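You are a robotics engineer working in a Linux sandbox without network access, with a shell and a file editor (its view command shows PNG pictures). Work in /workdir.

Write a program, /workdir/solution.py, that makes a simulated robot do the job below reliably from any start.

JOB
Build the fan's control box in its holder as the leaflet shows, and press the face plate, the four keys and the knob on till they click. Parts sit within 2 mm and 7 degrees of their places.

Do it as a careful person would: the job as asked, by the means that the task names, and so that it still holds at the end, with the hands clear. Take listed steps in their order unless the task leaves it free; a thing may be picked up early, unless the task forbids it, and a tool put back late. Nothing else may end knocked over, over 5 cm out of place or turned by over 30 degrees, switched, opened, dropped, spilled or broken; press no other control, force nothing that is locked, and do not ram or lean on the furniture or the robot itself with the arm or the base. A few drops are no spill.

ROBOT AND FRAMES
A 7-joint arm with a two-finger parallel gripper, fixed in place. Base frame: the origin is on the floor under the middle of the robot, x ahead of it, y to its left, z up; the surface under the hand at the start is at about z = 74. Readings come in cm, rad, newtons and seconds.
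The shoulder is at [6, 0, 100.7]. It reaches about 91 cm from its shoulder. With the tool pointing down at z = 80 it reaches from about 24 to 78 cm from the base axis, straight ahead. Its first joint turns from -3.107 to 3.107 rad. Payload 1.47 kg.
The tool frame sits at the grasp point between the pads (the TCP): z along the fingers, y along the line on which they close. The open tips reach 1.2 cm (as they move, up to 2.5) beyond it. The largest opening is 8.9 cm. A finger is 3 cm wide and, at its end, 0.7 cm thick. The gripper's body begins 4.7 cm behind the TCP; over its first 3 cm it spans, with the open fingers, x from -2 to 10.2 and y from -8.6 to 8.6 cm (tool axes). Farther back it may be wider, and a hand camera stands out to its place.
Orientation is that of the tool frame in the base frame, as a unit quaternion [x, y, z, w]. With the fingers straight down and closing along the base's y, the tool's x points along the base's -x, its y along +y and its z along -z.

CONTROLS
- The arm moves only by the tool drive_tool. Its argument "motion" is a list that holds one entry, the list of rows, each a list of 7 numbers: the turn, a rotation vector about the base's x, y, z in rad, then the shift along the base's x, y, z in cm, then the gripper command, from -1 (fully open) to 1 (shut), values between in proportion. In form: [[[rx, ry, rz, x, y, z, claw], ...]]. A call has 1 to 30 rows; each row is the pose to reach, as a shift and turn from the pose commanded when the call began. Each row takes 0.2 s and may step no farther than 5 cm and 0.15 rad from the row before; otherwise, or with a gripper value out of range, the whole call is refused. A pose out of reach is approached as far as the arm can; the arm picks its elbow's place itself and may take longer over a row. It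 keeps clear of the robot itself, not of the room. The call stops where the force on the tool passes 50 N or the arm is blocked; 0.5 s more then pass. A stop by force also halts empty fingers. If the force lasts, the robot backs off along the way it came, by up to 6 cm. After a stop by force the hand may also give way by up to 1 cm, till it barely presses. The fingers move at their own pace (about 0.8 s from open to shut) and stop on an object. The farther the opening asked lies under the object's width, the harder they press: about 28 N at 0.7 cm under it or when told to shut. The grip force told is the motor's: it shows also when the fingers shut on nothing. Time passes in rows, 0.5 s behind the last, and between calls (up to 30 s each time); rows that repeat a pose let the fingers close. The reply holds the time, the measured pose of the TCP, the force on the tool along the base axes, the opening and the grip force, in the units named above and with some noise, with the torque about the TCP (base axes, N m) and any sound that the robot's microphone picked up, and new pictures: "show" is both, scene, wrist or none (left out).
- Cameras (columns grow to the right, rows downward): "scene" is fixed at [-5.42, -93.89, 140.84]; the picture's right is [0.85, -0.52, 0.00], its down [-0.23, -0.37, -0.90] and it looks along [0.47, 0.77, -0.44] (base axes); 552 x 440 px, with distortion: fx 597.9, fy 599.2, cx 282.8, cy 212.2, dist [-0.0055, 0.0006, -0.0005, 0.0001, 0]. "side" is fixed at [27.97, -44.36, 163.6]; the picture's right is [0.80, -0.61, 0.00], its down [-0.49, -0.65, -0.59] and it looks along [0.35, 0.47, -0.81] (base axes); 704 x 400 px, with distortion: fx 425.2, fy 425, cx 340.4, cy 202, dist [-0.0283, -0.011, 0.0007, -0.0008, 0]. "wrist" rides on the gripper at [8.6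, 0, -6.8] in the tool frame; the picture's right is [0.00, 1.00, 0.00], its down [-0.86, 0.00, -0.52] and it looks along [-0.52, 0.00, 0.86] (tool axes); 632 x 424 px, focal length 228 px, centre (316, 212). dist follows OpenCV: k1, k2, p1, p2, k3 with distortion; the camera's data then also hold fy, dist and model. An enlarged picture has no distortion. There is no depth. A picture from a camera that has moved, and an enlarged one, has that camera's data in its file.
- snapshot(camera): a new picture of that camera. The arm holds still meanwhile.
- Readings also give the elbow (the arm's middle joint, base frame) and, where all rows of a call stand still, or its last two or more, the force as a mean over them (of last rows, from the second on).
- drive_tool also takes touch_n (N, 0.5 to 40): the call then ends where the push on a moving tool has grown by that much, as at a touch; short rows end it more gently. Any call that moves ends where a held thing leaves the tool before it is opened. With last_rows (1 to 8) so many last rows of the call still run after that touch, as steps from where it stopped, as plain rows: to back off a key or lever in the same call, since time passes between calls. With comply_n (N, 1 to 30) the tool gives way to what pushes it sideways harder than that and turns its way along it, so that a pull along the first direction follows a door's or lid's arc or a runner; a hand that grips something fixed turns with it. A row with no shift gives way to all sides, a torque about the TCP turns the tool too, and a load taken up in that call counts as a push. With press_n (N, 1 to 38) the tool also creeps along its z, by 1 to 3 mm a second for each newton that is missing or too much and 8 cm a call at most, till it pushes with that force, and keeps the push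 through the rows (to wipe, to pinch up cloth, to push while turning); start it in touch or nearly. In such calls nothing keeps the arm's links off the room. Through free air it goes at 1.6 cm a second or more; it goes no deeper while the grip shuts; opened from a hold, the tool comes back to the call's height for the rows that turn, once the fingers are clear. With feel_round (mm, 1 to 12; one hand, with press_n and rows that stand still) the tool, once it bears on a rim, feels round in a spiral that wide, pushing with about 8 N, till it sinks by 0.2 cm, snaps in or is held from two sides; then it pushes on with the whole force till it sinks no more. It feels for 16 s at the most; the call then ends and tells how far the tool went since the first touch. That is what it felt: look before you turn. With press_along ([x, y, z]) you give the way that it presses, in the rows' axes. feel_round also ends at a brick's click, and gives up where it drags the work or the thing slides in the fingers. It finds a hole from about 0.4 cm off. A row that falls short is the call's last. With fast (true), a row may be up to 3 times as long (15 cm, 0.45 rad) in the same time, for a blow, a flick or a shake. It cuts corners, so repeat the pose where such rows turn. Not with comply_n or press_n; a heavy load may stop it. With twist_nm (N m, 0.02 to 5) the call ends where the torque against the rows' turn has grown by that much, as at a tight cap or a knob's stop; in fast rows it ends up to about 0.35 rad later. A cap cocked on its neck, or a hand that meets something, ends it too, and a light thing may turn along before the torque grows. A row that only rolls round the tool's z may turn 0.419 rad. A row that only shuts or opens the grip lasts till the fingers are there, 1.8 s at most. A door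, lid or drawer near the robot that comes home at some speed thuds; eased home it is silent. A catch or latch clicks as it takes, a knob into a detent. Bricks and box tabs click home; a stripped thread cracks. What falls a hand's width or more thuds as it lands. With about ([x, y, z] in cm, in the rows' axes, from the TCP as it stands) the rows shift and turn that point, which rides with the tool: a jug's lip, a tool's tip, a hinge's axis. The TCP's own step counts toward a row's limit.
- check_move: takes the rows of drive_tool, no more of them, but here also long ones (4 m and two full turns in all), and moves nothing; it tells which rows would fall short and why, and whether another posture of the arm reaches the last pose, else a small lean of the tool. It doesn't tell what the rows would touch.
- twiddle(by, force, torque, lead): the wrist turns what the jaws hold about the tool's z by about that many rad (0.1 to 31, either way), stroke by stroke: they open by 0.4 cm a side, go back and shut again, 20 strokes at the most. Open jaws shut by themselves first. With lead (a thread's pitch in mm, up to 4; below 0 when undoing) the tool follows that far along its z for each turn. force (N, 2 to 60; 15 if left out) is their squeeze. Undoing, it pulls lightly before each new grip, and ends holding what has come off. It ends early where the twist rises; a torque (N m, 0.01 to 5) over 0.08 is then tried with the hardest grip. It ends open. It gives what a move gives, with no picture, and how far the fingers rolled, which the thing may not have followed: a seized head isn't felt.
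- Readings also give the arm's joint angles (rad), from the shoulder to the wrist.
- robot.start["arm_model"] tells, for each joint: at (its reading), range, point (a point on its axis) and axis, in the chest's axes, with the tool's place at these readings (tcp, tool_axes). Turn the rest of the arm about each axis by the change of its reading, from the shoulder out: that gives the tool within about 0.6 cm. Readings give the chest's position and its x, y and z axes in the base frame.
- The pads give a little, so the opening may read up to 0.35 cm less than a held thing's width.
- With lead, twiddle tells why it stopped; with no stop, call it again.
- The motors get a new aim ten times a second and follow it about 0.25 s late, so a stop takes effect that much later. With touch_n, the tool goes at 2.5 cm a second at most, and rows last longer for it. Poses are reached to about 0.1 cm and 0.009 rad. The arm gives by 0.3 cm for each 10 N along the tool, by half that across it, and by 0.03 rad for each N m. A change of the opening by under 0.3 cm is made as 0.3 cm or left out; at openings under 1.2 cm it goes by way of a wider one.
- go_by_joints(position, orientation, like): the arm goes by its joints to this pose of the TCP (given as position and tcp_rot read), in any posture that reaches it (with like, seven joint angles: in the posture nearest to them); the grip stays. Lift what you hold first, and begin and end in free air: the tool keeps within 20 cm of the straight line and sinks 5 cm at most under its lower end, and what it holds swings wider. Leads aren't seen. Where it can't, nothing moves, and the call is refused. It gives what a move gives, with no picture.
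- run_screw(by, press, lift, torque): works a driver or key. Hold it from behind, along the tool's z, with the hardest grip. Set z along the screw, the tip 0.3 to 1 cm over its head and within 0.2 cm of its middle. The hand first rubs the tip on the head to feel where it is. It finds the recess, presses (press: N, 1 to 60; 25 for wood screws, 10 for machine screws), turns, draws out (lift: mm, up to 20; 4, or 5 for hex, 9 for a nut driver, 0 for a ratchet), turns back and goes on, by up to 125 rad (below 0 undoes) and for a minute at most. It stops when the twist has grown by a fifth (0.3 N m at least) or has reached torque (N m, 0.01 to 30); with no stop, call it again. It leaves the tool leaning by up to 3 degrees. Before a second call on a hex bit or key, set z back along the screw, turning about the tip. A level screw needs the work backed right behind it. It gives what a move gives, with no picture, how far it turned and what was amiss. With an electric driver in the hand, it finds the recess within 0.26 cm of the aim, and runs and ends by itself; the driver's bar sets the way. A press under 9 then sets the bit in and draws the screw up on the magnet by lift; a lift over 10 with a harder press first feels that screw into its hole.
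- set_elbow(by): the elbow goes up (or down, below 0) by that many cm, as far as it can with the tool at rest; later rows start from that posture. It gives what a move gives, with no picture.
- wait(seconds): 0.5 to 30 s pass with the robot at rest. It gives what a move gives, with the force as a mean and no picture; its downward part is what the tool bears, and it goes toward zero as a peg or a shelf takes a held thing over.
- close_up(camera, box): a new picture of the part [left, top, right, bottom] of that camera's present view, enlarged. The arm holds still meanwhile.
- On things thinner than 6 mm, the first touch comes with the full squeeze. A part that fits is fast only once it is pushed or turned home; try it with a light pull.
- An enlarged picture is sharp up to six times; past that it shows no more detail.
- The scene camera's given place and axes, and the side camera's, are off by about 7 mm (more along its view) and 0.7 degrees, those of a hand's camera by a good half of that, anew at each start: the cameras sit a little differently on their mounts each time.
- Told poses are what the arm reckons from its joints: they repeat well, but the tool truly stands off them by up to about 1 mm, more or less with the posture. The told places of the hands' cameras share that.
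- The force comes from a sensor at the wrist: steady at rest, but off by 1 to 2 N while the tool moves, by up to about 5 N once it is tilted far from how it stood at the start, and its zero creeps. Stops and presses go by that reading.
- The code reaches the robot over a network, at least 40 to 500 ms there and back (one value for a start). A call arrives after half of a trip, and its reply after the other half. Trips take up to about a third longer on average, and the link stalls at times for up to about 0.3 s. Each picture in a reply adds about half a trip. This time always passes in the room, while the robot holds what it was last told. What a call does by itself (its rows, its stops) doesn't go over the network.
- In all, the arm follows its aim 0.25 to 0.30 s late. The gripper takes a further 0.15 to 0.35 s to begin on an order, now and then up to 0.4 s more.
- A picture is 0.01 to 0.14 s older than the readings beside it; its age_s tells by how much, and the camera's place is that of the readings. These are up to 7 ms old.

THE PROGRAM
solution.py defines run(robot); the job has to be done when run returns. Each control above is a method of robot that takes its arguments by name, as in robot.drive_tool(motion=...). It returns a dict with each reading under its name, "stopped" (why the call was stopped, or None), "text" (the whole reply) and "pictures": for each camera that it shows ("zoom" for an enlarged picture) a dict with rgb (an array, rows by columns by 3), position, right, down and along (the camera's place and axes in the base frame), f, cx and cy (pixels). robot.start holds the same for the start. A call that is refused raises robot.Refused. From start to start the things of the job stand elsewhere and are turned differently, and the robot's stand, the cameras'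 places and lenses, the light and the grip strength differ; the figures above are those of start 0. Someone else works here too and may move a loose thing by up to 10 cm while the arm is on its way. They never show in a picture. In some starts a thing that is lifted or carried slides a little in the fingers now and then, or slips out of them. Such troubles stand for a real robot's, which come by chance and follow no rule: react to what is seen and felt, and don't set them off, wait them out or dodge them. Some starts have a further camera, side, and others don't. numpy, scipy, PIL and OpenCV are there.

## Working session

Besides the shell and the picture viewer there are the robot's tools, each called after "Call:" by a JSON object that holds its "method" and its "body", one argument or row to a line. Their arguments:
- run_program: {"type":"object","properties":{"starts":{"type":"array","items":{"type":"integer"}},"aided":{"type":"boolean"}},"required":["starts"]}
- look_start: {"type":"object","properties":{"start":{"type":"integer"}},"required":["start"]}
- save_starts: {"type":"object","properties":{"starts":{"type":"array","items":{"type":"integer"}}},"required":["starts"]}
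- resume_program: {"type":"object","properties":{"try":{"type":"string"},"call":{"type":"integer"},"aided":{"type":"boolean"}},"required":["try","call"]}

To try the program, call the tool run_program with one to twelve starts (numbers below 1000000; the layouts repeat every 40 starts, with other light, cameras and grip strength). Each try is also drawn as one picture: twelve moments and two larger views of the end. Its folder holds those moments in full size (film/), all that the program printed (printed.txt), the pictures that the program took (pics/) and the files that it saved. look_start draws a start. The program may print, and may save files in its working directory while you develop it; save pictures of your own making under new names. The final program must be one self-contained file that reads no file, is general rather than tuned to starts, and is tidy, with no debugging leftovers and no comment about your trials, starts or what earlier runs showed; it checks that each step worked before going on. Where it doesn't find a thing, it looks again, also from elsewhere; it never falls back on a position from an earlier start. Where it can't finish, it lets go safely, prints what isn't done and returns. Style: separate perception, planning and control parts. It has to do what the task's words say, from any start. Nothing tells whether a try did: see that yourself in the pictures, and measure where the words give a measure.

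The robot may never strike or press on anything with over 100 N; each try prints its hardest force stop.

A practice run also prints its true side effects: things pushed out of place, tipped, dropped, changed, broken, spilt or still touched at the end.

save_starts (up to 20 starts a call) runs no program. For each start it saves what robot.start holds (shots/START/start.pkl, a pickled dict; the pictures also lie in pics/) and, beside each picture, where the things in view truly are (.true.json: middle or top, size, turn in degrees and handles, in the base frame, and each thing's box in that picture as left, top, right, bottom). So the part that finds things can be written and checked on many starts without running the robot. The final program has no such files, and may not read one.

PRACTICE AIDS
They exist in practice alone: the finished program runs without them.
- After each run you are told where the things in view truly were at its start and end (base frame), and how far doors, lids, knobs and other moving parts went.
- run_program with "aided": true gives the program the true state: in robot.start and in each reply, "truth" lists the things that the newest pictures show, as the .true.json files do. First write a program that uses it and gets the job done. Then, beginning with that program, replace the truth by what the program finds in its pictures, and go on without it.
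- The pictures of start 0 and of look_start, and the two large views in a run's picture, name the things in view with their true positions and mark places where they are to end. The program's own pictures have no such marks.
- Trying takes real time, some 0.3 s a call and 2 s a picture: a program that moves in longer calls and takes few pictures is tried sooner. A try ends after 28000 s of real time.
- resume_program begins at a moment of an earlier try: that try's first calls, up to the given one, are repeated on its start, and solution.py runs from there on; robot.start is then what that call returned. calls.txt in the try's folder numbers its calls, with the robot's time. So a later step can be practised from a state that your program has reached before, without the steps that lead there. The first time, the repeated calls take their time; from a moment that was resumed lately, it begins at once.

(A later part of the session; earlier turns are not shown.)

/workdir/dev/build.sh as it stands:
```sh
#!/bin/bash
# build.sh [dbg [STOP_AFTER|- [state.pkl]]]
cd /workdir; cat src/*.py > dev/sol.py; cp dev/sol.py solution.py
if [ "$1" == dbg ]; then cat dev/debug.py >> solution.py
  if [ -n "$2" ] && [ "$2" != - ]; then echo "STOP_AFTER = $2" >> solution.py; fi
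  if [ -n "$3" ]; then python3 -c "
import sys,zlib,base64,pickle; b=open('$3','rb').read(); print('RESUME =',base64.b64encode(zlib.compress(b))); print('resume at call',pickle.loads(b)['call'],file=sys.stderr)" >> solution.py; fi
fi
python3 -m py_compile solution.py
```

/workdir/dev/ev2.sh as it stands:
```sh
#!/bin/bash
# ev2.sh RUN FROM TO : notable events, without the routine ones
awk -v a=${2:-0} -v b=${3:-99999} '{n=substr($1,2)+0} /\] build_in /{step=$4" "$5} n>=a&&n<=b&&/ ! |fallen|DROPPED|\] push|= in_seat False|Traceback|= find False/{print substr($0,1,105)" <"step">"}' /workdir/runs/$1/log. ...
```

Call:
{"method": "run_program", "body": {
  "starts": [55,68,43,50,66],
  "aided": true
}}

```text
start 55: the program ran to its end; ended at 817 s after 406 calls; force stops 0; side effects: none; picture: runs/048_start55/film.png
truly, at the start (base frame, cm): cream switch case middle [34.5, 28.1, 74.8], turned 64.0 degrees; black key stem middle [53.2, -19.0, 76.0], turned 175.0 degrees; black key stem middle [67.3, -0.7, 76.0], turned 93.0 degrees; black key stem middle [66.8, 9.8, 76.0], turned 95.0 degrees; black key stem middle [39.2, 4.8, 76.0], turned 38.0 degrees; orange pilot lamp middle [43.8, 21.8, 75.7], turned -161.0 degrees; steel latch bar middle [66.9, 20.6, 74.8], turned -83.0 degrees; copper speed contact middle [58.5, 6.0, 75.5], turned -90.0 degrees; copper speed contact middle [58.5, 3.0, 75.5], turned -90.0 degrees; copper speed contact middle [58.5, 0.0, 75.5], turned -90.0 degrees; brass contact rail middle [58.5, -7.3, 75.5], turned -90.0 degrees; clockwork timer middle [72.6, 42.3, 76.1], turned -165.0 degrees; grey face plate middle [52.5, 49.5, 74.8], turned -121.0 degrees; red push key middle [45.3, 17.9, 74.7], turned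 -94.0 degrees; white push key middle [78.4, -5.0, 74.7], turned 58.0 degrees; yellow push key middle [54.8, 9.0, 74.7], turned -163.0 degrees
truly, at the end (base frame, cm): cream switch case middle [56.1, 23.0, 75.8], turned -90.0 degrees; black key stem middle [56.1, 24.9, 77.4], turned -90.0 degrees; black key stem middle [56.1, 27.3, 77.4], turned 180.0 degrees; black key stem middle [56.1, 29.6, 77.4], turned 180.0 degrees; black key stem middle [56.1, 22.4, 77.4], turned 90.0 degrees; orange pilot lamp middle [43.8, 21.8, 75.7], turned -161.0 degrees; steel latch bar middle [56.1, 26.1, 76.8], turned -90.0 degrees; copper speed contact middle [54.3, 22.5, 76.5], turned -90.0 degrees; copper speed contact middle [54.3, 24.9, 76.5], turned -90.0 degrees; copper speed contact middle [54.3, 27.3, 76.5], turned -90.0 degrees; brass contact rail middle [57.9, 26.1, 76.5], turned -90.0 degrees; clockwork timer middle [72.6, 42.3, 76.1], turned -165.0 degrees; grey face plate middle [52.5, 49.5, 74.8], turned -121.0 degrees; red push key middle [45.3, 17.9, 74.7], turned -94.0 degrees; white push key middle [78.4, -5.0, 74.7], turned 58.0 degrees; yellow push key middle [54.8, 9.0, 74.7], turned -163.0 degrees

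start 68: the program ran to its end; ended at 1212 s after 506 calls; force stops 0; side effects: none; picture: runs/048_start68/film.png
truly, at the start (base frame, cm): cream switch case middle [53.7, 29.3, 74.8], turned -91.0 degrees; black key stem middle [63.4, -10.3, 76.0], turned 90.0 degrees; black key stem middle [55.0, -39.4, 76.0], turned 88.0 degrees; black key stem middle [63.5, -6.1, 76.0], turned 86.0 degrees; black key stem middle [44.3, -16.0, 76.0], turned 65.0 degrees; orange pilot lamp middle [66.8, -22.4, 75.7], turned 60.0 degrees; steel latch bar middle [67.5, -2.9, 75.1], turned -90.0 degrees; copper speed contact middle [58.5, -14.0, 75.5], turned -90.0 degrees; copper speed contact middle [58.5, -17.0, 75.5], turned -90.0 degrees; copper speed contact middle [58.5, -20.0, 75.5], turned -90.0 degrees; brass contact rail middle [58.5, -27.3, 75.5], turned -90.0 degrees; clockwork timer middle [41.9, 7.3, 76.1], turned -127.0 degrees; grey face plate middle [63.1, 28.8, 74.8], turned -100.0 degrees; red push key middle [68.2, 13.2, 74.7], turned -170.0 degrees; white push key middle [41.4, -2.9, 74.7], turned -38.0 degrees; yellow push key middle [72.0, -8.0, 74.7], turned -1.0 degrees
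truly, at the end (base frame, cm): cream switch case middle [56.0, 3.0, 75.8], turned -90.0 degrees; black key stem middle [56.0, 7.2, 77.4], turned 180.0 degrees; black key stem middle [56.0, 4.8, 77.4], turned 179.0 degrees; black key stem middle [56.0, 9.6, 77.4], turned 179.0 degrees; black key stem middle [55.9, 2.4, 77.4], turned 180.0 degrees; orange pilot lamp middle [66.8, -22.4, 75.7], turned 60.0 degrees; steel latch bar middle [55.9, 6.1, 76.8], turned 89.0 degrees; copper speed contact middle [54.2, 7.2, 76.5], turned -90.0 degrees; copper speed contact middle [54.2, 2.4, 76.5], turned -90.0 degrees; copper speed contact middle [54.2, 4.8, 76.5], turned -90.0 degrees; brass contact rail middle [57.8, 6.0, 76.5], turned -90.0 degrees; clockwork timer middle [41.9, 7.3, 76.1], turned -127.0 degrees; grey face plate middle [63.1, 28.8, 74.8], turned -100.0 degrees; red push key middle [68.2, 13.2, 74.7], turned -170.0 degrees; white push key middle [41.4, -2.9, 74.7], turned -38.0 degrees; yellow push key middle [72.0, -8.0, 74.7], turned -1.0 degrees

start 43: the program ran to its end; ended at 1225 s after 595 calls; force stops 0; side effects: none; picture: runs/048_start43/film.png
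truly, at the start (base frame, cm): cream switch case middle [37.6, 17.3, 74.8], turned -90.0 degrees; black key stem middle [48.8, 11.5, 76.0], turned -7.0 degrees; black key stem middle [66.2, -5.2, 76.0], turned 152.0 degrees; black key stem middle [41.7, 4.7, 76.0], turned -8.0 degrees; black key stem middle [70.9, 5.9, 76.0], turned -162.0 degrees; orange pilot lamp middle [59.1, -0.3, 75.7], turned -115.0 degrees; steel latch bar middle [67.4, 4.3, 75.1], turned -89.0 degrees; copper speed contact middle [58.5, -4.0, 75.5], turned -90.0 degrees; copper speed contact middle [58.5, -7.0, 75.5], turned -90.0 degrees; copper speed contact middle [58.5, -10.0, 75.5], turned -90.0 degrees; brass contact rail middle [58.5, -17.3, 75.5], turned -90.0 degrees; clockwork timer middle [47.3, 32.0, 76.1], turned -98.0 degrees; grey face plate middle [60.8, 39.6, 74.8], turned -13.0 degrees; red push key middle [62.2, -28.0, 74.7], turned -152.0 degrees; white push key middle [74.6, 14.8, 74.7], turned 98.0 degrees; yellow push key middle [65.5, 19.1, 74.7], turned -124.0 degrees
truly, at the end (base frame, cm): cream switch case middle [55.9, 13.0, 75.8], turned -90.0 degrees; black key stem middle [55.9, 19.6, 77.4], turned 90.0 degrees; black key stem middle [55.9, 17.2, 77.4], turned -90.0 degrees; black key stem middle [55.9, 12.4, 77.4], turned 90.0 degrees; black key stem middle [55.9, 14.9, 77.4], turned -90.0 degrees; orange pilot lamp middle [59.1, -0.3, 75.7], turned -115.0 degrees; steel latch bar middle [55.8, 16.1, 76.8], turned -90.0 degrees; copper speed contact middle [54.1, 14.8, 76.5], turned -90.0 degrees; copper speed contact middle [54.1, 12.4, 76.5], turned -90.0 degrees; copper speed contact middle [54.1, 17.2, 76.5], turned 89.0 degrees; brass contact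 rail middle [57.8, 16.1, 76.5], turned -90.0 degrees; clockwork timer middle [47.3, 32.0, 76.1], turned -98.0 degrees; grey face plate middle [60.8, 39.6, 74.8], turned -13.0 degrees; red push key middle [62.2, -28.0, 74.7], turned -152.0 degrees; white push key middle [74.6, 14.8, 74.7], turned 98.0 degrees; yellow push key middle [65.5, 19.1, 74.7], turned -124.0 degrees

start 50: the program ran to its end; ended at 1093 s after 551 calls; force stops 0; side effects: none; picture: runs/048_start50/film.png
truly, at the start (base frame, cm): cream switch case middle [44.1, 0.2, 74.8], turned 108.0 degrees; black key stem middle [35.9, -12.0, 76.0], turned 145.0 degrees; black key stem middle [70.4, -20.0, 76.0], turned -161.0 degrees; black key stem middle [66.3, 0.8, 76.0], turned -70.0 degrees; black key stem middle [44.9, -17.2, 76.0], turned 94.0 degrees; orange pilot lamp middle [51.3, -12.2, 75.7], turned 109.0 degrees; steel latch bar middle [72.5, -10.5, 75.1], turned -90.0 degrees; copper speed contact middle [63.5, -19.0, 75.5], turned -90.0 degrees; copper speed contact middle [63.5, -22.0, 75.5], turned -90.0 degrees; copper speed contact middle [63.5, -25.0, 75.5], turned -90.0 degrees; brass contact rail middle [63.5, -32.3, 75.5], turned -90.0 degrees; clockwork timer middle [78.1, -3.4, 76.1], turned 143.0 degrees; grey face plate middle [67.6, 21.1, 74.8], turned 82.0 degrees; red push key middle [58.9, -14.6, 74.7], turned -152.0 degrees; white push key middle [73.5, -29.3, 74.7], turned -172.0 degrees; yellow push key middle [53.1, -8.6, 74.7], turned -99.0 degrees
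truly, at the end (base frame, cm): cream switch case middle [61.0, -1.9, 75.8], turned -90.0 degrees; black key stem middle [60.9, -0.2, 77.4], turned -90.0 degrees; black key stem middle [61.0, 4.6, 77.4], turned -90.0 degrees; black key stem middle [60.9, 2.2, 77.4], turned 0.0 degrees; black key stem middle [60.9, -2.6, 77.4], turned 180.0 degrees; orange pilot lamp middle [51.3, -12.2, 75.7], turned 109.0 degrees; steel latch bar middle [60.9, 1.0, 76.8], turned 90.0 degrees; copper speed contact middle [59.2, 2.2, 76.5], turned 89.0 degrees; copper speed contact middle [59.2, -2.6, 76.5], turned -90.0 degrees; copper speed contact middle [59.2, -0.2, 76.5], turned -90.0 degrees; brass contact rail middle [62.8, 1.1, 76.5], turned 90.0 degrees; clockwork timer middle [78.1, -3.4, 76.1], turned 143.0 degrees; grey face plate middle [67.6, 21.1, 74.8], turned 82.0 degrees; red push key middle [58.9, -14.6, 74.7], turned -152.0 degrees; white push key middle [73.5, -29.3, 74.7], turned -172.0 degrees; yellow push key middle [53.1, -8.6, 74.7], turned -99.0 degrees

start 66: the program ran to its end; ended at 1042 s after 516 calls; force stops 0; side effects: none; picture: runs/048_start66/film.png
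truly, at the start (base frame, cm): cream switch case middle [38.1, -2.6, 74.8], turned -5.0 degrees; black key stem middle [76.6, -19.7, 76.0], turned -174.0 degrees; black key stem middle [40.6, -19.5, 76.0], turned -53.0 degrees; black key stem middle [68.7, 1.6, 76.0], turned -113.0 degrees; black key stem middle [71.0, -39.8, 76.0], turned -82.0 degrees; orange pilot lamp middle [61.9, -7.4, 75.7], turned 6.0 degrees; steel latch bar middle [67.5, -10.5, 75.1], turned -90.0 degrees; copper speed contact middle [58.5, -19.0, 75.5], turned -90.0 degrees; copper speed contact middle [58.5, -22.0, 75.5], turned -90.0 degrees; copper speed contact middle [58.5, -25.0, 75.5], turned -90.0 degrees; brass contact rail middle [58.5, -32.3, 75.5], turned -90.0 degrees; clockwork timer middle [45.5, 8.4, 76.1], turned -29.0 degrees; grey face plate middle [57.4, 22.8, 74.8], turned -110.0 degrees; red push key middle [66.9, -19.4, 74.7], turned 100.0 degrees; white push key middle [34.0, -29.1, 74.7], turned -6.0 degrees; yellow push key middle [79.4, -38.7, 74.7], turned -67.0 degrees
truly, at the end (base frame, cm): cream switch case middle [56.0, -2.0, 75.8], turned -90.0 degrees; black key stem middle [56.0, 4.6, 77.4], turned -90.0 degrees; black key stem middle [55.9, -2.6, 77.4], turned 89.0 degrees; black key stem middle [56.0, -0.2, 77.4], turned -1.0 degrees; black key stem middle [56.0, 2.2, 77.4], turned 0.0 degrees; orange pilot lamp middle [61.9, -7.4, 75.7], turned 6.0 degrees; steel latch bar middle [55.9, 1.0, 76.8], turned 89.0 degrees; copper speed contact middle [54.2, -2.6, 76.5], turned -90.0 degrees; copper speed contact middle [54.2, 2.3, 76.5], turned -90.0 degrees; copper speed contact middle [54.2, -0.2, 76.5], turned -90.0 degrees; brass contact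 rail middle [57.8, 1.0, 76.5], turned -90.0 degrees; clockwork timer middle [45.5, 8.4, 76.1], turned -29.0 degrees; grey face plate middle [57.4, 22.8, 74.8], turned -110.0 degrees; red push key middle [66.9, -19.4, 74.7], turned 100.0 degrees; white push key middle [34.0, -29.1, 74.7], turned -6.0 degrees; yellow push key middle [79.4, -38.7, 74.7], turned -67.0 degrees
```

```bash
cd /workdir; for s in 55 68 43 50 66; do echo == $s; dev/ev2.sh 048_start$s | grep -v "#[0-9]* \|= find False" | cut -c1-110; grep "pick bar" runs/048_start$s/log.txt | cut -c1-90; done
```

```text
== 55
[301] DROPPED 16 [62.44, 12.61, 85.08] <rail x-3.0>
[196] pick bar grasp(0.000,0.000,2.350|180.00) w2.0 o3.4
[206]   fit#208 pick bar v[206] (-0.125,0.023,-2.386|179.97 t-0.0,-0.2) s0.78/0.74
== 68
[229] DROPPED 0 [50.78, 2.37, 84.52] <contact x0.6>
[364] DROPPED 4 [59.81, -17.63, 84.76] <rail x-3.0>
[385] push rail <rail x-3.0>
[402] push rail <rail x-3.0>
[189] pick bar grasp(0.000,0.000,2.350|0.00) w2.0 o3.4
[199]   fit#212 pick bar v[199] (-0.011,-0.024,-2.361|-0.36 t0.0,0.2) s0.86/0.84
== 43
[226] DROPPED 1 [55.8, -2.02, 84.33] <contact x0.6>
[293] DROPPED 4 [52.55, 1.37, 84.42] <contact x-4.2>
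[329] ! pick Setback the contact is not where it was <contact x-4.2>
[365] ! pick Setback the contact is not where it was <contact x-4.2>
[489] DROPPED 5 [60.03, -6.35, 84.6] <rail x-3.0>
[191] pick bar grasp(0.000,0.000,2.350|180.00) w2.0 o3.4
[201]   fit#212 pick bar v[201] (0.025,-0.038,-2.387|179.94 t0.0,0.1) s0.80/0.76
== 50
[225] DROPPED 6 [52.53, -4.6, 84.69] <contact x0.6>
[393] DROPPED 5 [51.09, 2.19, 84.88] <contact x-4.2>
[431] ! set_down FellShort the arm could not reach <contact x-4.2>
[431] ! rearrange FellShort the arm could not reach <contact x-4.2>
[504] DROPPED 3 [64.56, -23.61, 84.72] <rail x-3.0>
[189] pick bar grasp(0.000,0.000,2.350|0.00) w2.0 o3.4
[199]   fit#212 pick bar v[199] (-0.048,-0.017,-2.335|-0.29 t0.0,-0.1) s0.86/0.85
== 66
[294] DROPPED 8 [47.25, -2.37, 84.82] <contact x-1.8>
[409] DROPPED 2 [59.2, -24.44, 84.65] <rail x-3.0>
[232] pick bar grasp(0.000,0.000,2.350|0.00) w2.0 o3.4
[242]   fit#230 pick bar v[242] (-0.095,-0.027,-2.322|-0.10) s0.81/0.80
```

```bash
cd /workdir; dev/build.sh; sed -n 1,30p solution.py; awk 'length>120' solution.py; grep -n -i "print(\|open(\|truth\|start [0-9]\|run [0-9]\|TODO\|debug" solution.py; python3 - <<'E'
import ast,re,collections
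src=open('solution.py').read(); t=ast.parse(src)
names=[n.name for n in ast.walk(t) if isinstance(n,(ast.FunctionDef,ast.ClassDef))]
for n in t.body:
    if isinstance(n,ast.Assign):
        for tg in n.targets: names+=[x.id for x in ast.walk(tg) if isinstance(x,ast.Name)]
    if isinstance(n,(ast.Import,ast.ImportFrom)): names+=[a.asname or a.name for a in n.names]
c=collections.Counter(re.findall(r'\w+',src))
print('unused:',[n for n in names if c[n]<2])
E
grep -n "#" solution.py | grep -v "=====" | cut -c1-170 | sed -n 1,80p; md5sum solution.py; cp solution.py dev/final_b.py; cp -r src dev/src_v9
```

```text
"""Builds the fan control box in its holder, in the order of the leaflet.

The file has five parts: geometry and part models, perception, planning, control, and the job.
Lengths are in cm, angles in rad, poses are 4 x 4 matrices.  A part's own frame has its origin in
the middle of its underside, z up and x along its length (in the box: towards the timer).
"""
import copy
from contextlib import suppress
from dataclasses import dataclass, replace
from functools import lru_cache
from itertools import islice, product

import cv2
import numpy as np
from scipy.spatial.transform import Rotation

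# ======================================================================================
# Geometry and part models
# ======================================================================================

DEG = np.pi / 180
X, Y, UP = np.eye(3)
inv = np.linalg.inv


def shift(x=0.0, y=0.0, z=0.0):
    pose = np.eye(4)
    pose[:3, 3] = x, y, z
    return pose

1016:    def footprint(self, shape, pose, margin):
1029:        self.free[self.footprint(shape, pose, margin)] = 0
2151:        places.sort(key=lambda pose: -metal[survey.footprint(rack.shape, pose, 0)].mean())
2160:        if (copper * apply(inv(rack.pose), survey.grid)[..., 0])[survey.footprint(rack.shape, rack.pose, 0)].sum() > 0:
2532:        print(f'Stopped, as {trouble}.  Not built in:', ', '.join(Thing(step.kind, step.tint).name for step in steps))
unused: []
18:# Geometry and part models
116:        self.lines = []       # sharp edges, as pairs of points
117:        self.cylinders = []   # upright cylinders, whose outline depends on the viewpoint
118:        self.cushions = []    # boxes with rounded edges, likewise
119:        self.solids = []      # rows (nx, ny, nz, d): inside is n . p <= d
120:        self.bounds = []      # (low, high) corners of each solid
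121:        self.creases = False  # whether rounded edges count inside the outline too, where they are vague
275:# Places in the case's frame.
281:# Places of the contacts and the rail along their rack, and the depth of its slots.
283:# Places of the rivets along the contacts and the rail, and their height.
414:# What shows of the parts that stand in the rack.
416:# The turn about its z after which a part looks and fits the same (0: any turn).
419:# The parts that are the same upside down.
421:# The directions of its own, besides z, that a part may have up after a fall.
424:# The axes of the half turns that leave a part's outline the same but not its details; by default, just x.
426:# The parts that reach into a part's hollow or through its holes once it is on the box.
429:# The tints that a part shows besides its own.
495:    exact: bool = False       # the pose comes from a close look, not just from the survey
496:    doubtful: bool = False    # it fits the pictures so poorly that it may be something else
499:    lost_at: tuple = ()       # the poses at which it went missing
500:    missed_with: tuple = ()   # the tool poses of the grasps that missed it
547:# Perception: pictures, and fitting the models to their edges
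550:EDGE_SPACING = 5.0      # pixels between the points at which an edge is looked for
651:    shares: np.ndarray      # of all model points, found or not
677:    # The points of an edge share their errors, so each edge counts as about one measurement.
702:    support: float      # the share of the model's edges that the pictures confirm, in the worst view
703:    strength: float     # the same over all views, with faint edges counting less
704:    detail: float       # the length of the edges that there are to see
778:# How far a pose may be off what is expected: shifts along x, y, z, then turns about them.
779:FLAT = np.array([1, 1, 0.003, 0.0005, 0.0005, 0.3])         # it rests squarely at a known height
780:LEVEL = np.array([1, 1, 0.04, 0.001, 0.001, 0.3])           # the same, allowing for the arm's own error
781:FREE = np.array([1, 1, 0.3, 0.1, 0.1, 0.3])                 # it may lean on something
782:ARM_ERROR = np.array([0.05, 0.05, 0.05, 0.002, 0.002, 0.002])   # only the arm's own error
783:UNCALIBRATED = np.array([1, 1, 1, 0.015, 0.015, 0.3])       # the camera's own place is still unknown
784:GRIPPED = np.array([0.08, 0.04, 0.003, 0.002, 0.002, 0.005])  # in the tool frame: just grasped
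785:SLID = np.array([0.15, 0.03, 0.15, 0.003, 0.04, 0.005])      # in the tool frame: it may have slid
792:    # The unknowns: the mount, the holder's pose, and the arm's own small error in each view of the holder.
835:# Perception: finding the things on the table by their colour and size
863:    shrink = 57 / view.f    # the backdrop is taken over the same angle at any enlargement
872:        'bare': green * ramp(bright / np.maximum(backdrop, 1), 0.68, 0.88),     # neither shaded nor mirrored
1066:# Perception: close looks
1073:        low = low + 2.1 * UP * (thing.kind == 'lamp' and low[2] == 0)     # only its upper end is orange
1079:        # Glare washes out a key's top, but its rim keeps the colour.
1085:    if thing.kind in RACKED and maps[thing.tint][inside].mean() < 0.03:     # an empty slot has the same outline
1131:    own = np.maximum(maps['any'] * (0.7 - 0.6 * maps['black']), tinted)     # what is black may be its shadow
1180:            # Anything but bare table in a band round the outline speaks against it.
1248:    here, there = np.nan_to_num(np.array(silver[::2]) - silver[1], nan=0.2)     # a hidden place may have them
1286:    margin = 0.05 if slant_of(thing.pose) < 3 * DEG else -0.03     # in favour of what was seen before
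1316:    # One camera hardly sees a move along its line of sight, so only a move across it counts as a slide.
1359:# Planning
1363:CRUISE = 6.5        # height over the table of the lowest point of hand and load on their way
1364:STRETCH, UTMOST_STRETCH = 64.0, 64.6    # from shoulder to wrist: as a rule, and with the elbow all but straight
1434:        self.top = None     # the survey's map of the table top
1436:        self.shunned = []   # places where setting a thing down went wrong
1437:        self.wary = True    # whether plans keep wider margins than they must
1605:    base: str           # the thing that it is lined up with
1606:    seat: np.ndarray    # its place, in the frame of that thing
1607:    entry: float        # how far above its place it first meets something
1608:    grips: list         # (turn of the hand, x, y, height of the finger tips) in the seated part's frame
1636:    tool: np.ndarray            # the tool's pose in the part's frame
1639:    seat_turn: float = 0.0      # by how much the part's frame is turned once it is seated
1640:    up: tuple = (0, 0, 1)       # the direction of its own that is to be up if it is set down
1767:            # A part that comes to lie on its broadest face may be let go just above the table.
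1839:    on_top: bool    # whether the tips draw it along from above, rather than push it from behind
1875:# Control
1892:        self.aim = self.pose    # the commanded pose, from which rows count
1894:        self.held = None        # the opening on what is held
1895:        self.snaps = 0          # how many have been heard
1938:            self.aim = poses[-1]     # the arm is bent by a push
1944:        poses += [goals[-1]] * 2     # the arm settles meanwhile
1969:# The job
1972:TABLE_Z = 74.0      # about; the close views of the holder correct it
1973:# Where to try a part that doesn't go in, in the tool's x and y: first along the pads, where the hold is least sure.
1976:SURE = 0.64         # the strength of a fit from which on a thing counts as recognised
1977:PLAY = 0.4          # how far the box can shift in its holder, at the most
1978:NARROW = 0.6        # the opening with which the fingers hide least
1988:        self.load = None        # the thing in the hand
1989:        self.hold = None        # its pose in the tool frame
2023:        self.table = None       # the table's colour
2196:            if thing.doubtful and thing.pose is not None:     # it may lean on something that was found after it
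f6e0b7df43fa8a8d74d462325d31f498  solution.py
```

Call:
{"method": "run_program", "body": {
  "starts": [30,31,32,33,34]
}}

```text
start 30: the program ran to its end; ended at 1201 s after 614 calls; force stops 0; side effects: none; picture: runs/049_start30/film.png
truly, at the start (base frame, cm): cream switch case middle [52.0, 19.7, 74.8], turned 160.0 degrees; black key stem middle [51.1, -0.9, 76.0], turned -55.0 degrees; black key stem middle [53.1, -5.5, 76.0], turned -56.0 degrees; black key stem middle [61.3, -28.4, 76.0], turned -132.0 degrees; black key stem middle [36.0, -19.3, 76.0], turned 116.0 degrees; orange pilot lamp middle [59.2, -14.8, 75.7], turned -51.0 degrees; steel latch bar middle [70.8, -3.5, 74.2], turned -109.0 degrees; copper speed contact middle [63.5, -19.0, 75.5], turned -90.0 degrees; copper speed contact middle [63.5, -22.0, 75.5], turned -90.0 degrees; copper speed contact middle [63.5, -25.0, 75.5], turned -90.0 degrees; brass contact rail middle [63.5, -32.3, 75.5], turned -90.0 degrees; clockwork timer middle [77.6, -6.6, 76.1], turned -176.0 degrees; grey face plate middle [70.0, 29.7, 74.8], turned 92.0 degrees; red push key middle [43.1, -29.2, 74.7], turned -12.0 degrees; white push key middle [46.2, -12.5, 74.7], turned -106.0 degrees; yellow push key middle [61.3, -47.1, 74.7], turned 60.0 degrees
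truly, at the end (base frame, cm): cream switch case middle [61.1, -2.0, 75.8], turned -90.0 degrees; black key stem middle [61.1, -2.6, 77.4], turned -1.0 degrees; black key stem middle [61.1, 2.2, 77.4], turned 0.0 degrees; black key stem middle [61.1, 4.6, 77.4], turned 89.0 degrees; black key stem middle [61.0, -0.2, 77.4], turned -90.0 degrees; orange pilot lamp middle [61.1, -4.5, 77.1], turned 58.0 degrees; steel latch bar middle [61.0, 1.0, 76.8], turned 90.0 degrees; copper speed contact middle [59.3, -2.6, 76.5], turned -90.0 degrees; copper speed contact middle [59.3, -0.2, 76.5], turned -90.0 degrees; copper speed contact middle [59.3, 2.2, 76.5], turned -90.0 degrees; brass contact rail middle [62.9, 1.0, 76.5], turned 90.0 degrees; clockwork timer middle [61.1, -7.8, 77.4], turned -116.0 degrees; grey face plate middle [61.1, -2.0, 77.5], turned -90.0 degrees; red push key middle [61.1, 4.6, 79.4], turned 90.0 degrees; white push key middle [61.1, 2.2, 79.5], turned 90.0 degrees; yellow push key middle [61.1, -0.2, 79.4], turned -90.0 degrees

start 31: the program ran to its end; ended at 516 s after 251 calls; force stops 0; side effects: none; picture: runs/049_start31/film.png
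truly, at the start (base frame, cm): cream switch case middle [41.2, 15.7, 74.8], turned 61.0 degrees; black key stem middle [38.9, -13.5, 76.0], turned -29.0 degrees; black key stem middle [63.7, -16.1, 76.0], turned 53.0 degrees; black key stem middle [33.8, -10.8, 76.0], turned -32.0 degrees; black key stem middle [44.1, -33.1, 76.0], turned -45.0 degrees; orange pilot lamp middle [74.2, -11.9, 75.7], turned 7.0 degrees; steel latch bar middle [72.2, 0.7, 74.2], turned -80.0 degrees; copper speed contact middle [58.5, -9.0, 75.5], turned -90.0 degrees; copper speed contact middle [58.5, -12.0, 75.5], turned -90.0 degrees; copper speed contact middle [58.5, -15.0, 75.5], turned -90.0 degrees; brass contact rail middle [58.5, -22.3, 75.5], turned -90.0 degrees; clockwork timer middle [47.6, 33.6, 76.1], turned 151.0 degrees; grey face plate middle [61.5, 38.2, 74.8], turned 75.0 degrees; red push key middle [35.4, -4.0, 74.7], turned 82.0 degrees; white push key middle [62.3, 15.6, 74.7], turned -113.0 degrees; yellow push key middle [65.7, -6.8, 74.7], turned 0.0 degrees
truly, at the end (base frame, cm): cream switch case middle [56.0, 8.1, 75.8], turned -90.0 degrees; black key stem middle [56.0, 9.9, 77.4], turned 90.0 degrees; black key stem middle [56.0, 12.3, 77.4], turned -180.0 degrees; black key stem middle [33.8, -10.8, 76.0], turned -32.0 degrees; black key stem middle [56.0, 7.5, 77.4], turned 90.0 degrees; orange pilot lamp middle [74.2, -11.9, 75.7], turned 7.0 degrees; steel latch bar middle [72.2, 0.7, 74.2], turned -80.0 degrees; copper speed contact middle [58.5, -9.0, 75.5], turned -90.0 degrees; copper speed contact middle [58.5, -12.0, 75.5], turned -90.0 degrees; copper speed contact middle [58.5, -15.0, 75.5], turned -90.0 degrees; brass contact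 rail middle [58.5, -22.3, 75.5], turned -90.0 degrees; clockwork timer middle [47.6, 33.6, 76.1], turned 151.0 degrees; grey face plate middle [61.5, 38.2, 74.8], turned 75.0 degrees; red push key middle [35.4, -4.0, 74.7], turned 82.0 degrees; white push key middle [62.3, 15.6, 74.7], turned -113.0 degrees; yellow push key middle [65.7, -6.8, 74.7], turned 0.0 degrees
Stopped, as the stem was not found.  Not built in: stem, bar, contact, contact, contact, rail, timer, lamp, plate, blue key, yellow key, white key, red key, knob

start 32: the program ran to its end; ended at 1128 s after 594 calls; force stops 0; side effects: none; picture: runs/049_start32/film.png
truly, at the start (base frame, cm): cream switch case middle [57.6, 28.7, 74.8], turned -108.0 degrees; black key stem middle [52.9, 1.1, 76.0], turned -14.0 degrees; black key stem middle [68.7, -18.0, 76.0], turned 80.0 degrees; black key stem middle [51.4, 5.0, 76.0], turned -164.0 degrees; black key stem middle [44.5, 0.7, 76.0], turned -129.0 degrees; orange pilot lamp middle [50.4, -11.2, 75.7], turned 6.0 degrees; steel latch bar middle [72.5, -5.5, 75.1], turned -90.0 degrees; copper speed contact middle [63.5, -14.0, 75.5], turned -90.0 degrees; copper speed contact middle [63.5, -17.0, 75.5], turned -90.0 degrees; copper speed contact middle [63.5, -20.0, 75.5], turned -90.0 degrees; brass contact rail middle [63.5, -27.3, 75.5], turned -90.0 degrees; clockwork timer middle [45.2, 7.5, 76.1], turned -159.0 degrees; grey face plate middle [73.3, 13.6, 74.8], turned 71.0 degrees; red push key middle [76.8, -10.6, 74.7], turned -176.0 degrees; white push key middle [76.7, -0.3, 74.7], turned 103.0 degrees; yellow push key middle [71.9, -27.6, 74.7], turned -177.0 degrees
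truly, at the end (base frame, cm): cream switch case middle [61.0, 3.0, 75.8], turned -90.0 degrees; black key stem middle [61.0, 4.7, 77.4], turned 89.0 degrees; black key stem middle [61.0, 9.6, 77.4], turned 179.0 degrees; black key stem middle [61.1, 2.3, 77.4], turned -90.0 degrees; black key stem middle [61.0, 7.1, 77.4], turned 1.0 degrees; orange pilot lamp middle [61.1, 0.4, 77.1], turned 102.0 degrees; steel latch bar middle [61.1, 5.9, 76.8], turned 90.0 degrees; copper speed contact middle [59.3, 2.4, 76.5], turned -90.0 degrees; copper speed contact middle [59.2, 4.8, 76.5], turned -90.0 degrees; copper speed contact middle [59.2, 7.2, 76.5], turned -90.0 degrees; brass contact rail middle [62.8, 6.0, 76.5], turned 90.0 degrees; clockwork timer middle [61.1, -2.9, 77.4], turned -81.0 degrees; grey face plate middle [61.0, 3.0, 77.5], turned -90.0 degrees; red push key middle [61.0, 9.6, 79.4], turned -90.0 degrees; white push key middle [61.0, 7.2, 79.4], turned -88.0 degrees; yellow push key middle [61.0, 4.8, 79.4], turned -90.0 degrees

start 33: the program ran to its end; ended at 1152 s after 578 calls; force stops 0; side effects: none; picture: runs/049_start33/film.png
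truly, at the start (base frame, cm): cream switch case middle [37.8, 40.9, 74.8], turned 78.0 degrees; black key stem middle [63.9, 10.8, 76.0], turned -166.0 degrees; black key stem middle [53.3, -33.3, 76.0], turned 142.0 degrees; black key stem middle [43.8, -18.8, 76.0], turned -167.0 degrees; black key stem middle [43.3, -3.5, 76.0], turned -13.0 degrees; orange pilot lamp middle [76.0, -24.0, 75.7], turned 24.0 degrees; steel latch bar middle [72.2, 1.1, 74.2], turned -84.0 degrees; copper speed contact middle [58.5, -9.0, 75.5], turned -90.0 degrees; copper speed contact middle [58.5, -12.0, 75.5], turned -90.0 degrees; copper speed contact middle [58.5, -15.0, 75.5], turned -90.0 degrees; brass contact rail middle [58.5, -22.3, 75.5], turned -90.0 degrees; clockwork timer middle [42.6, 3.2, 76.1], turned 138.0 degrees; grey face plate middle [65.7, 30.9, 74.8], turned 42.0 degrees; red push key middle [40.9, -26.7, 74.7], turned 7.0 degrees; white push key middle [69.4, 8.9, 74.7], turned 15.0 degrees; yellow push key middle [64.2, -7.9, 74.7], turned -12.0 degrees
truly, at the end (base frame, cm): cream switch case middle [56.1, 8.0, 75.8], turned -90.0 degrees; black key stem middle [56.1, 12.2, 77.4], turned -90.0 degrees; black key stem middle [56.1, 9.8, 77.4], turned -90.0 degrees; black key stem middle [56.1, 7.4, 77.4], turned -90.0 degrees; black key stem middle [56.0, 14.6, 77.4], turned 90.0 degrees; orange pilot lamp middle [56.1, 5.5, 77.1], turned 114.0 degrees; steel latch bar middle [56.0, 11.0, 76.8], turned 89.0 degrees; copper speed contact middle [54.3, 7.4, 76.5], turned -90.0 degrees; copper speed contact middle [54.3, 9.8, 76.5], turned -90.0 degrees; copper speed contact middle [54.3, 12.2, 76.5], turned -90.0 degrees; brass contact rail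 middle [57.8, 11.0, 76.6], turned 90.0 degrees; clockwork timer middle [56.1, 2.2, 77.4], turned -136.0 degrees; grey face plate middle [56.1, 8.0, 77.5], turned -90.0 degrees; red push key middle [56.1, 14.6, 79.5], turned 90.0 degrees; white push key middle [56.1, 12.2, 79.4], turned 90.0 degrees; yellow push key middle [56.1, 9.8, 79.5], turned 90.0 degrees

start 34: the program ran to its end; ended at 2084 s after 884 calls; force stops 0; side effects: none; picture: runs/049_start34/film.png
truly, at the start (base frame, cm): cream switch case middle [49.9, 17.2, 74.8], turned -170.0 degrees; black key stem middle [63.8, -38.8, 76.0], turned 44.0 degrees; black key stem middle [53.8, -14.8, 76.0], turned 96.0 degrees; black key stem middle [73.1, -30.2, 76.0], turned -129.0 degrees; black key stem middle [44.2, -28.2, 76.0], turned -51.0 degrees; orange pilot lamp middle [67.5, -3.2, 75.7], turned 41.0 degrees; steel latch bar middle [72.5, -10.5, 75.1], turned -90.0 degrees; copper speed contact middle [63.5, -19.0, 75.5], turned -90.0 degrees; copper speed contact middle [63.5, -22.0, 75.5], turned -90.0 degrees; copper speed contact middle [63.5, -25.0, 75.5], turned -90.0 degrees; brass contact rail middle [63.5, -32.3, 75.5], turned -90.0 degrees; clockwork timer middle [78.1, -2.1, 76.1], turned -171.0 degrees; grey face plate middle [72.9, 30.6, 74.8], turned 67.0 degrees; red push key middle [68.7, -14.7, 74.7], turned -91.0 degrees; white push key middle [50.3, -8.9, 74.7], turned 112.0 degrees; yellow push key middle [72.3, -26.1, 74.7], turned -46.0 degrees
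truly, at the end (base frame, cm): cream switch case middle [61.1, -2.1, 75.8], turned -90.0 degrees; black key stem middle [61.1, 4.6, 77.4], turned 90.0 degrees; black key stem middle [61.0, -0.3, 77.4], turned 180.0 degrees; black key stem middle [61.1, 2.2, 77.4], turned 0.0 degrees; black key stem middle [61.0, -2.7, 77.4], turned 89.0 degrees; orange pilot lamp middle [61.1, -4.6, 77.1], turned 133.0 degrees; steel latch bar middle [61.0, 1.0, 76.8], turned 89.0 degrees; copper speed contact middle [59.3, -2.6, 76.5], turned -90.0 degrees; copper speed contact middle [59.3, -0.2, 76.5], turned -90.0 degrees; copper speed contact middle [59.3, 2.2, 76.5], turned -90.0 degrees; brass contact rail middle [62.9, 0.9, 76.5], turned 90.0 degrees; clockwork timer middle [61.0, -7.9, 77.4], turned -63.0 degrees; grey face plate middle [61.1, -2.1, 77.5], turned -90.0 degrees; red push key middle [61.0, 4.5, 79.4], turned 91.0 degrees; white push key middle [61.1, 2.1, 79.4], turned -90.0 degrees; yellow push key middle [61.1, -0.3, 79.4], turned 90.0 degrees
Stopped, as the knob was not found.  Not built in: knob
```

```bash
cd /workdir; cat src/30_survey.py; ls runs/049_start31/pics | wc -l; ls runs/049_start31/pics | head -30
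```

```text
# ======================================================================================
# Perception: finding the things on the table by their colour and size
# ======================================================================================

def chroma(rgb):
    """Per pixel: red and blue against green (as logarithms), and the brightness."""
    smooth = cv2.GaussianBlur(rgb.astype(np.float32), (0, 0), 0.8) + 3
    logs = np.log(smooth)
    return logs[..., 0] - logs[..., 1], logs[..., 2] - logs[..., 1], smooth.max(2)


def table_colour(views):
    """The chroma of the green table top, which serves as the white balance."""
    red, blue, bright = np.concatenate([np.reshape(chroma(view.rgb[::3, ::3]), (3, -1)) for view in views], 1)
    green = (red < -0.06) & (blue < -0.05) & (blue > -0.45) & (bright > 50)
    return np.median(red[green]), np.median(blue[green])


def tints(view, table):
    """For each material, how much each pixel looks like it (0 to 1)."""
    red, blue, bright = chroma(view.rgb)
    red, blue = red - table[0], blue - table[1]

    def near(r, b, inner, outer):
        return ramp(np.hypot(red - r, blue - b), outer, inner)

    green = near(0, 0, 0.08, 0.15)
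    lit = bright[green > 0.9]
    level = np.percentile(lit, 60) if len(lit) > 2000 else 125.0
    shrink = 57 / view.f    # the backdrop is taken over the same angle at any enlargement
    backdrop = cv2.resize(np.where(green > 0.5, bright, np.minimum(bright, level)), None, fx=shrink, fy=shrink)
    backdrop = cv2.resize(cv2.medianBlur(backdrop.clip(0, 255).astype(np.uint8), 15), tuple(view.size))
    grey = near(0.18, 0.16, 0.09, 0.15)
    black = np.maximum(ramp(bright / np.maximum(backdrop, 0.4 * level), 0.7, 0.5),
                       grey * ramp(bright / level, 0.85, 0.65)) * near(0.1, 0.1, 0.25, 0.35)
    light = ramp(bright / level, 0.3, 0.5)
    return {
        'table': green * (1 - black),
        'bare': green * ramp(bright / np.maximum(backdrop, 1), 0.68, 0.88),     # neither shaded nor mirrored
        'any': 1 - green * (1 - black),
        'glare': ramp(bright, 235, 250),
        'black': black,
        'metal': np.maximum(grey, black),
        'steel': grey * light,
        'white': near(0.19, 0.15, 0.1, 0.16) * ramp(bright / np.maximum(backdrop, 1), 0.9, 1.25),
        'cream': near(0.24, 0.03, 0.08, 0.14) * light,
        'paper': near(0.22, 0.08, 0.12, 0.18) * light,
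        'grey': near(0.1, 0.24, 0.07, 0.14) * light,
        'wood': near(0.4, -0.17, 0.12, 0.2),
        'rack': ramp(red, 0.15, 0.25) * ramp(blue, -0.02, -0.1),
        'red': ramp(red, 0.45, 0.7) * ramp(blue, -0.2, -0.05),
        'orange': ramp(red, 0.45, 0.6) * ramp(blue, -0.15, -0.3),
        'yellow': ramp(blue, -0.25, -0.4) * ramp(red, 0.55, 0.42),
        'blue': ramp(blue - red, 0.3, 0.5) * ramp(blue, 0.25, 0.4),
    }


def cover(mask, view, points):
    """Clears the mask where the convex hull of the points shows."""
    local = apply(inv(view.camera), points)
    if (local[:, 2] > 0.5).sum() >= 3:
        spots = np.clip(view.pixels(local[local[:, 2] > 0.5]), -5000, 5000)
        cv2.fillConvexPoly(mask, cv2.convexHull(spots.astype(np.int32)), 0)


class Survey:
    """Maps of the table from above, merged from several views, and the search for things in them."""

    CELL = 0.25
    XS, YS = np.arange(16, 104, CELL), np.arange(-64, 76, CELL)

    def __init__(self, views, table, table_z, leaflet=None):
        self.views, self.table_z = views, table_z
        self.weights = [self.open_part(view, leaflet) * self.steepness(view) for view in views]
        self.tints = [{tint: (255 * weight * share).astype(np.uint8) for tint, share in tints(view, table).items()}
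                      for view, weight in zip(views, self.weights)]
        self.grid = np.stack(np.meshgrid(self.XS, self.YS, [0.0], indexing='ij'), -1)[:, :, 0]
        self.layers = {}
        self.top = self.table_top()
        self.free = self.top.copy()
        if leaflet is not None:
            self.claim(SHAPES['leaflet'], leaflet, 0.8)

    @staticmethod
    def steepness(view):
        """How much each pixel counts: the more, the more nearly it looks straight down."""
        spots = np.stack(np.meshgrid(*(np.arange(n) for n in view.size)), -1)
        rays = np.dstack([(spots - view.centre) / view.f, np.ones(spots.shape[:2])]) @ view.camera[:3, :3].T
        return ((np.minimum(rays[..., 2], 0) ** 2 / (rays ** 2).sum(-1)) ** 2).astype(np.float32)

    @staticmethod
    def open_part(view, leaflet):
        mask = np.ones(view.rgb.shape[:2], np.float32)
        for low, high in view.hand.fingers:
            cover(mask, view, apply(view.tool, corners(low - 0.25, high + 0.25)))
        cover(mask, view, apply(view.tool, corners((-2, -9, -5.5), (2.2, 9, -4.0))))
        if leaflet is not None:
            face = [(x, 0.51 * z, z) for x in (-21.8, 21.8) for z in np.linspace(0, 26.5, 12)]
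            cover(mask, view, apply(leaflet, face + [(x, 16, 0) for x in (-21.8, 21.8)]))
        return mask

    def spread(self, pictures, height):
        """The sum of one picture for each view, as they fall on the map at that height."""
        cells = np.array([[0, self.CELL, self.XS[0]], [self.CELL, 0, self.YS[0]],
                          [0, 0, self.table_z + height], [0, 0, 1]])
        total = 0
        for view, picture in zip(self.views, pictures):
            lens = np.array([[view.f, 0, view.centre[0], 0], [0, view.f, view.centre[1], 0], [0, 0, 1, 0]])
            total += cv2.warpPerspective(picture.astype(np.float32), lens @ inv(view.camera) @ cells,
                                         (len(self.YS), len(self.XS)), flags=cv2.INTER_LINEAR | cv2.WARP_INVERSE_MAP)
        return total

    def layer(self, tint, height):
        if (tint, height) not in self.layers:
            self.layers[tint, height] = (self.spread([maps[tint] for maps in self.tints], height) / 255
                                         / (self.spread(self.weights, height) + 0.01))
        return self.layers[tint, height]

    def table_top(self):
        """The cells that lie well inside the green table top."""
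        green = (cv2.GaussianBlur(self.layer('table', 0), (0, 0), 0.5 / self.CELL) > 0.6).astype(np.uint8)
        green = cv2.morphologyEx(green, cv2.MORPH_OPEN, np.ones((9, 9), np.uint8))
        outlines = cv2.findContours(green, cv2.RETR_EXTERNAL, cv2.CHAIN_APPROX_SIMPLE)[0]
        large = [outline for outline in outlines if cv2.contourArea(outline) * self.CELL ** 2 > 150]
        top = np.zeros(green.shape, np.float32)
        if large:
            cv2.fillConvexPoly(top, cv2.convexHull(np.concatenate(large)), 1)
        return cv2.erode(top, np.ones((21, 21), np.uint8), borderValue=0)

    def mean_over(self, layer, length, width, yaw, band=None):
        """The layer's mean over a rectangle (a disc if yaw is None), or over a band round it."""
        half = int((np.hypot(length, width) / 2 + (band[1] if band else 0) * 1.5) / self.CELL) + 1
        x, y = np.mgrid[-half:half + 1, -half:half + 1] * self.CELL
        if yaw is None:
            beyond = np.hypot(x, y) - length / 2
        else:
            c, s = np.cos(yaw), np.sin(yaw)
            beyond = np.maximum(np.abs(x * c + y * s) - length / 2, np.abs(y * c - x * s) - width / 2)
        kernel = (beyond > band[0]) & (beyond <= band[1]) if band else ramp(beyond, self.CELL / 2, -self.CELL / 2)
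        return cv2.filter2D(layer, -1, (kernel / kernel.sum()).astype(np.float32))

    def peaks(self, scores, yaws, count, least, apart=(1.5, 1.5)):
        """The best places in score maps, one map for each yaw: a list of (score, pose)."""
        best, which = np.max(scores, 0) * self.free, np.argmax(scores, 0)
        found = []
        while len(found) < count and best.max() > least:
            i, j = np.unravel_index(best.argmax(), best.shape)
            pose = place(self.XS[i], self.YS[j], self.table_z, yaws[which[i, j]] or 0.0)
            found.append((best[i, j], pose))
            best[(np.abs(apply(inv(pose), self.grid)[..., :2]) < apart).all(-1)] = 0
        return found

    def patches(self, tint, height, length, width=None, count=3, least=0.25, blind=0.0):
        """Places of a rectangle (a disc without width) of a tint; blind is the share for just not being table."""
        layer = (1 - blind) * self.layer(tint, height) + blind * self.layer('any', height)
        yaws = [None] if width is None else list(np.arange(0, 180, 5 if length > 5 else 15) * DEG)
        width = width or length
        scores = [self.mean_over(layer, length, width, yaw) - self.mean_over(layer, length, width, yaw, (0.4, 1.1))
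                  for yaw in yaws]
        return self.peaks(scores, yaws, count, least, (max(length, 1.5), max(width, 1.5)))

    def posts(self, count):
        """Places of upright stems: black all the way up, and thin."""
        layers = [self.layer('black', height) for height in (1.3, 2.2, 3.2)]
        inside = np.mean([self.mean_over(layer, 0.7, 0.7, None) for layer in layers], 0)
        around = np.mean([self.mean_over(layer, 1.0, 1.0, None, (0.5, 1.1)) for layer in layers], 0)
        return self.peaks([inside - around], [None], count, 0.25)

    def leaflet(self):
        """The leaflet's pose, from its lower edge: paper behind it, none in front of it or beside it."""
        paper = self.layer('paper', 0)
        yaws = list(np.arange(-135, -44, 1.5) * DEG)
        scores = []
        for yaw in yaws:
            strip = self.mean_over(paper, 42, 2, yaw)
            behind = np.array([-np.sin(yaw), np.cos(yaw)]) / self.CELL
            front, back = (cv2.warpAffine(strip, np.float32([[1, 0, k * behind[1]], [0, 1, k * behind[0]]]),
                                          strip.shape[::-1]) for k in (1.2, -1.2))
            scores.append(back - front)
        found = self.peaks(scores, yaws, 1, 0.35)
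        return found[0][1] if found else None

    def footprint(self, shape, pose, margin):
        local = apply(inv(pose), self.grid + apply(pose, shape.middle)[2] * UP)
        return ((local > shape.low - margin) & (local < shape.high + margin)).all(-1)

    @classmethod
    def cells(cls, points):
        """The map's indices for points."""
        return tuple(np.clip(np.searchsorted(axis, points[:, k]), 0, len(axis) - 1)
                     for k, axis in enumerate((cls.XS, cls.YS)))

    def claim(self, shape, pose, margin=None):
        """Rules out a thing's footprint for the searches that follow; a tall thing smears farther on the map."""
        margin = 0.2 + 0.27 * np.ptp(apply(pose, shape.corners)[:, 2]) if margin is None else margin
        self.free[self.footprint(shape, pose, margin)] = 0

    def candidates(self, thing):
        """Likely poses of a thing that stands the right way up, best first."""
        length, width, height = thing.shape.size
        if thing.kind == 'stem':
            found = self.posts(3)
        elif thing.kind == 'lamp':
            found = self.patches('orange', 2.8, 0.8, least=0.15)
        elif thing.kind == 'key':
            found = self.patches(thing.tint, 1.3, 2.2)
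        elif thing.symmetry == 0:
            found = self.patches('metal', 2.2 if thing.kind == 'timer' else 1.3, length)
        else:
            found = self.patches(thing.tint, 0.6 if height < 1 else 1.3, length, width, least=0.2)
        return [pose for _, pose in found]

    def fallen(self, thing, near, blind):
        """Likely poses of a thing that may lie on any face, best and nearest to a point first."""
        found = []
        for face in [UP, *TUMBLES.get(thing.kind, [])]:
            sizes = np.ptp(apply(thing.shape.laid(face, (0, 0), 0), thing.shape.corners), axis=0)
            length, width = (1.2, 0.9) if thing.kind == 'lamp' and not blind else sorted(sizes[:2], reverse=True)
            tint = 'metal' if thing.kind == 'knob' else thing.tint
            for score, pose in self.patches(tint, round(0.75 * sizes[2], 1), length, max(width, 0.7), 4, 0.12, blind):
                yaw = yaw_of(pose) + (sizes[1] > sizes[0]) * np.pi / 2
                merit = score - 0.01 * level_distance(pose[:3, 3], near)
                found.append((merit, thing.shape.laid(face, pose[:3, 3], self.table_z, yaw)))
        poses = []
        for _, pose in sorted(found, key=lambda entry: -entry[0]):
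            middle = apply(pose, thing.shape.middle)
            if all(level_distance(middle, apply(other, thing.shape.middle)) > 1.5 for other in poses):
                poses.append(pose)
        return poses[:4]
210
000_scene.json
000_scene.png
000_side.json
000_side.png
000_wrist.json
000_wrist.png
005_wrist.json
005_wrist.png
008_wrist.json
008_wrist.png
010_wrist.json
010_wrist.png
013_wrist.json
013_wrist.png
015_wrist.json
015_wrist.png
018_wrist.json
018_wrist.png
020_wrist.json
020_wrist.png
023_wrist.json
023_wrist.png
025_wrist.json
025_wrist.png
028_zoom.json
028_zoom.png
031_zoom.json
031_zoom.png
034_zoom.json
034_zoom.png
```

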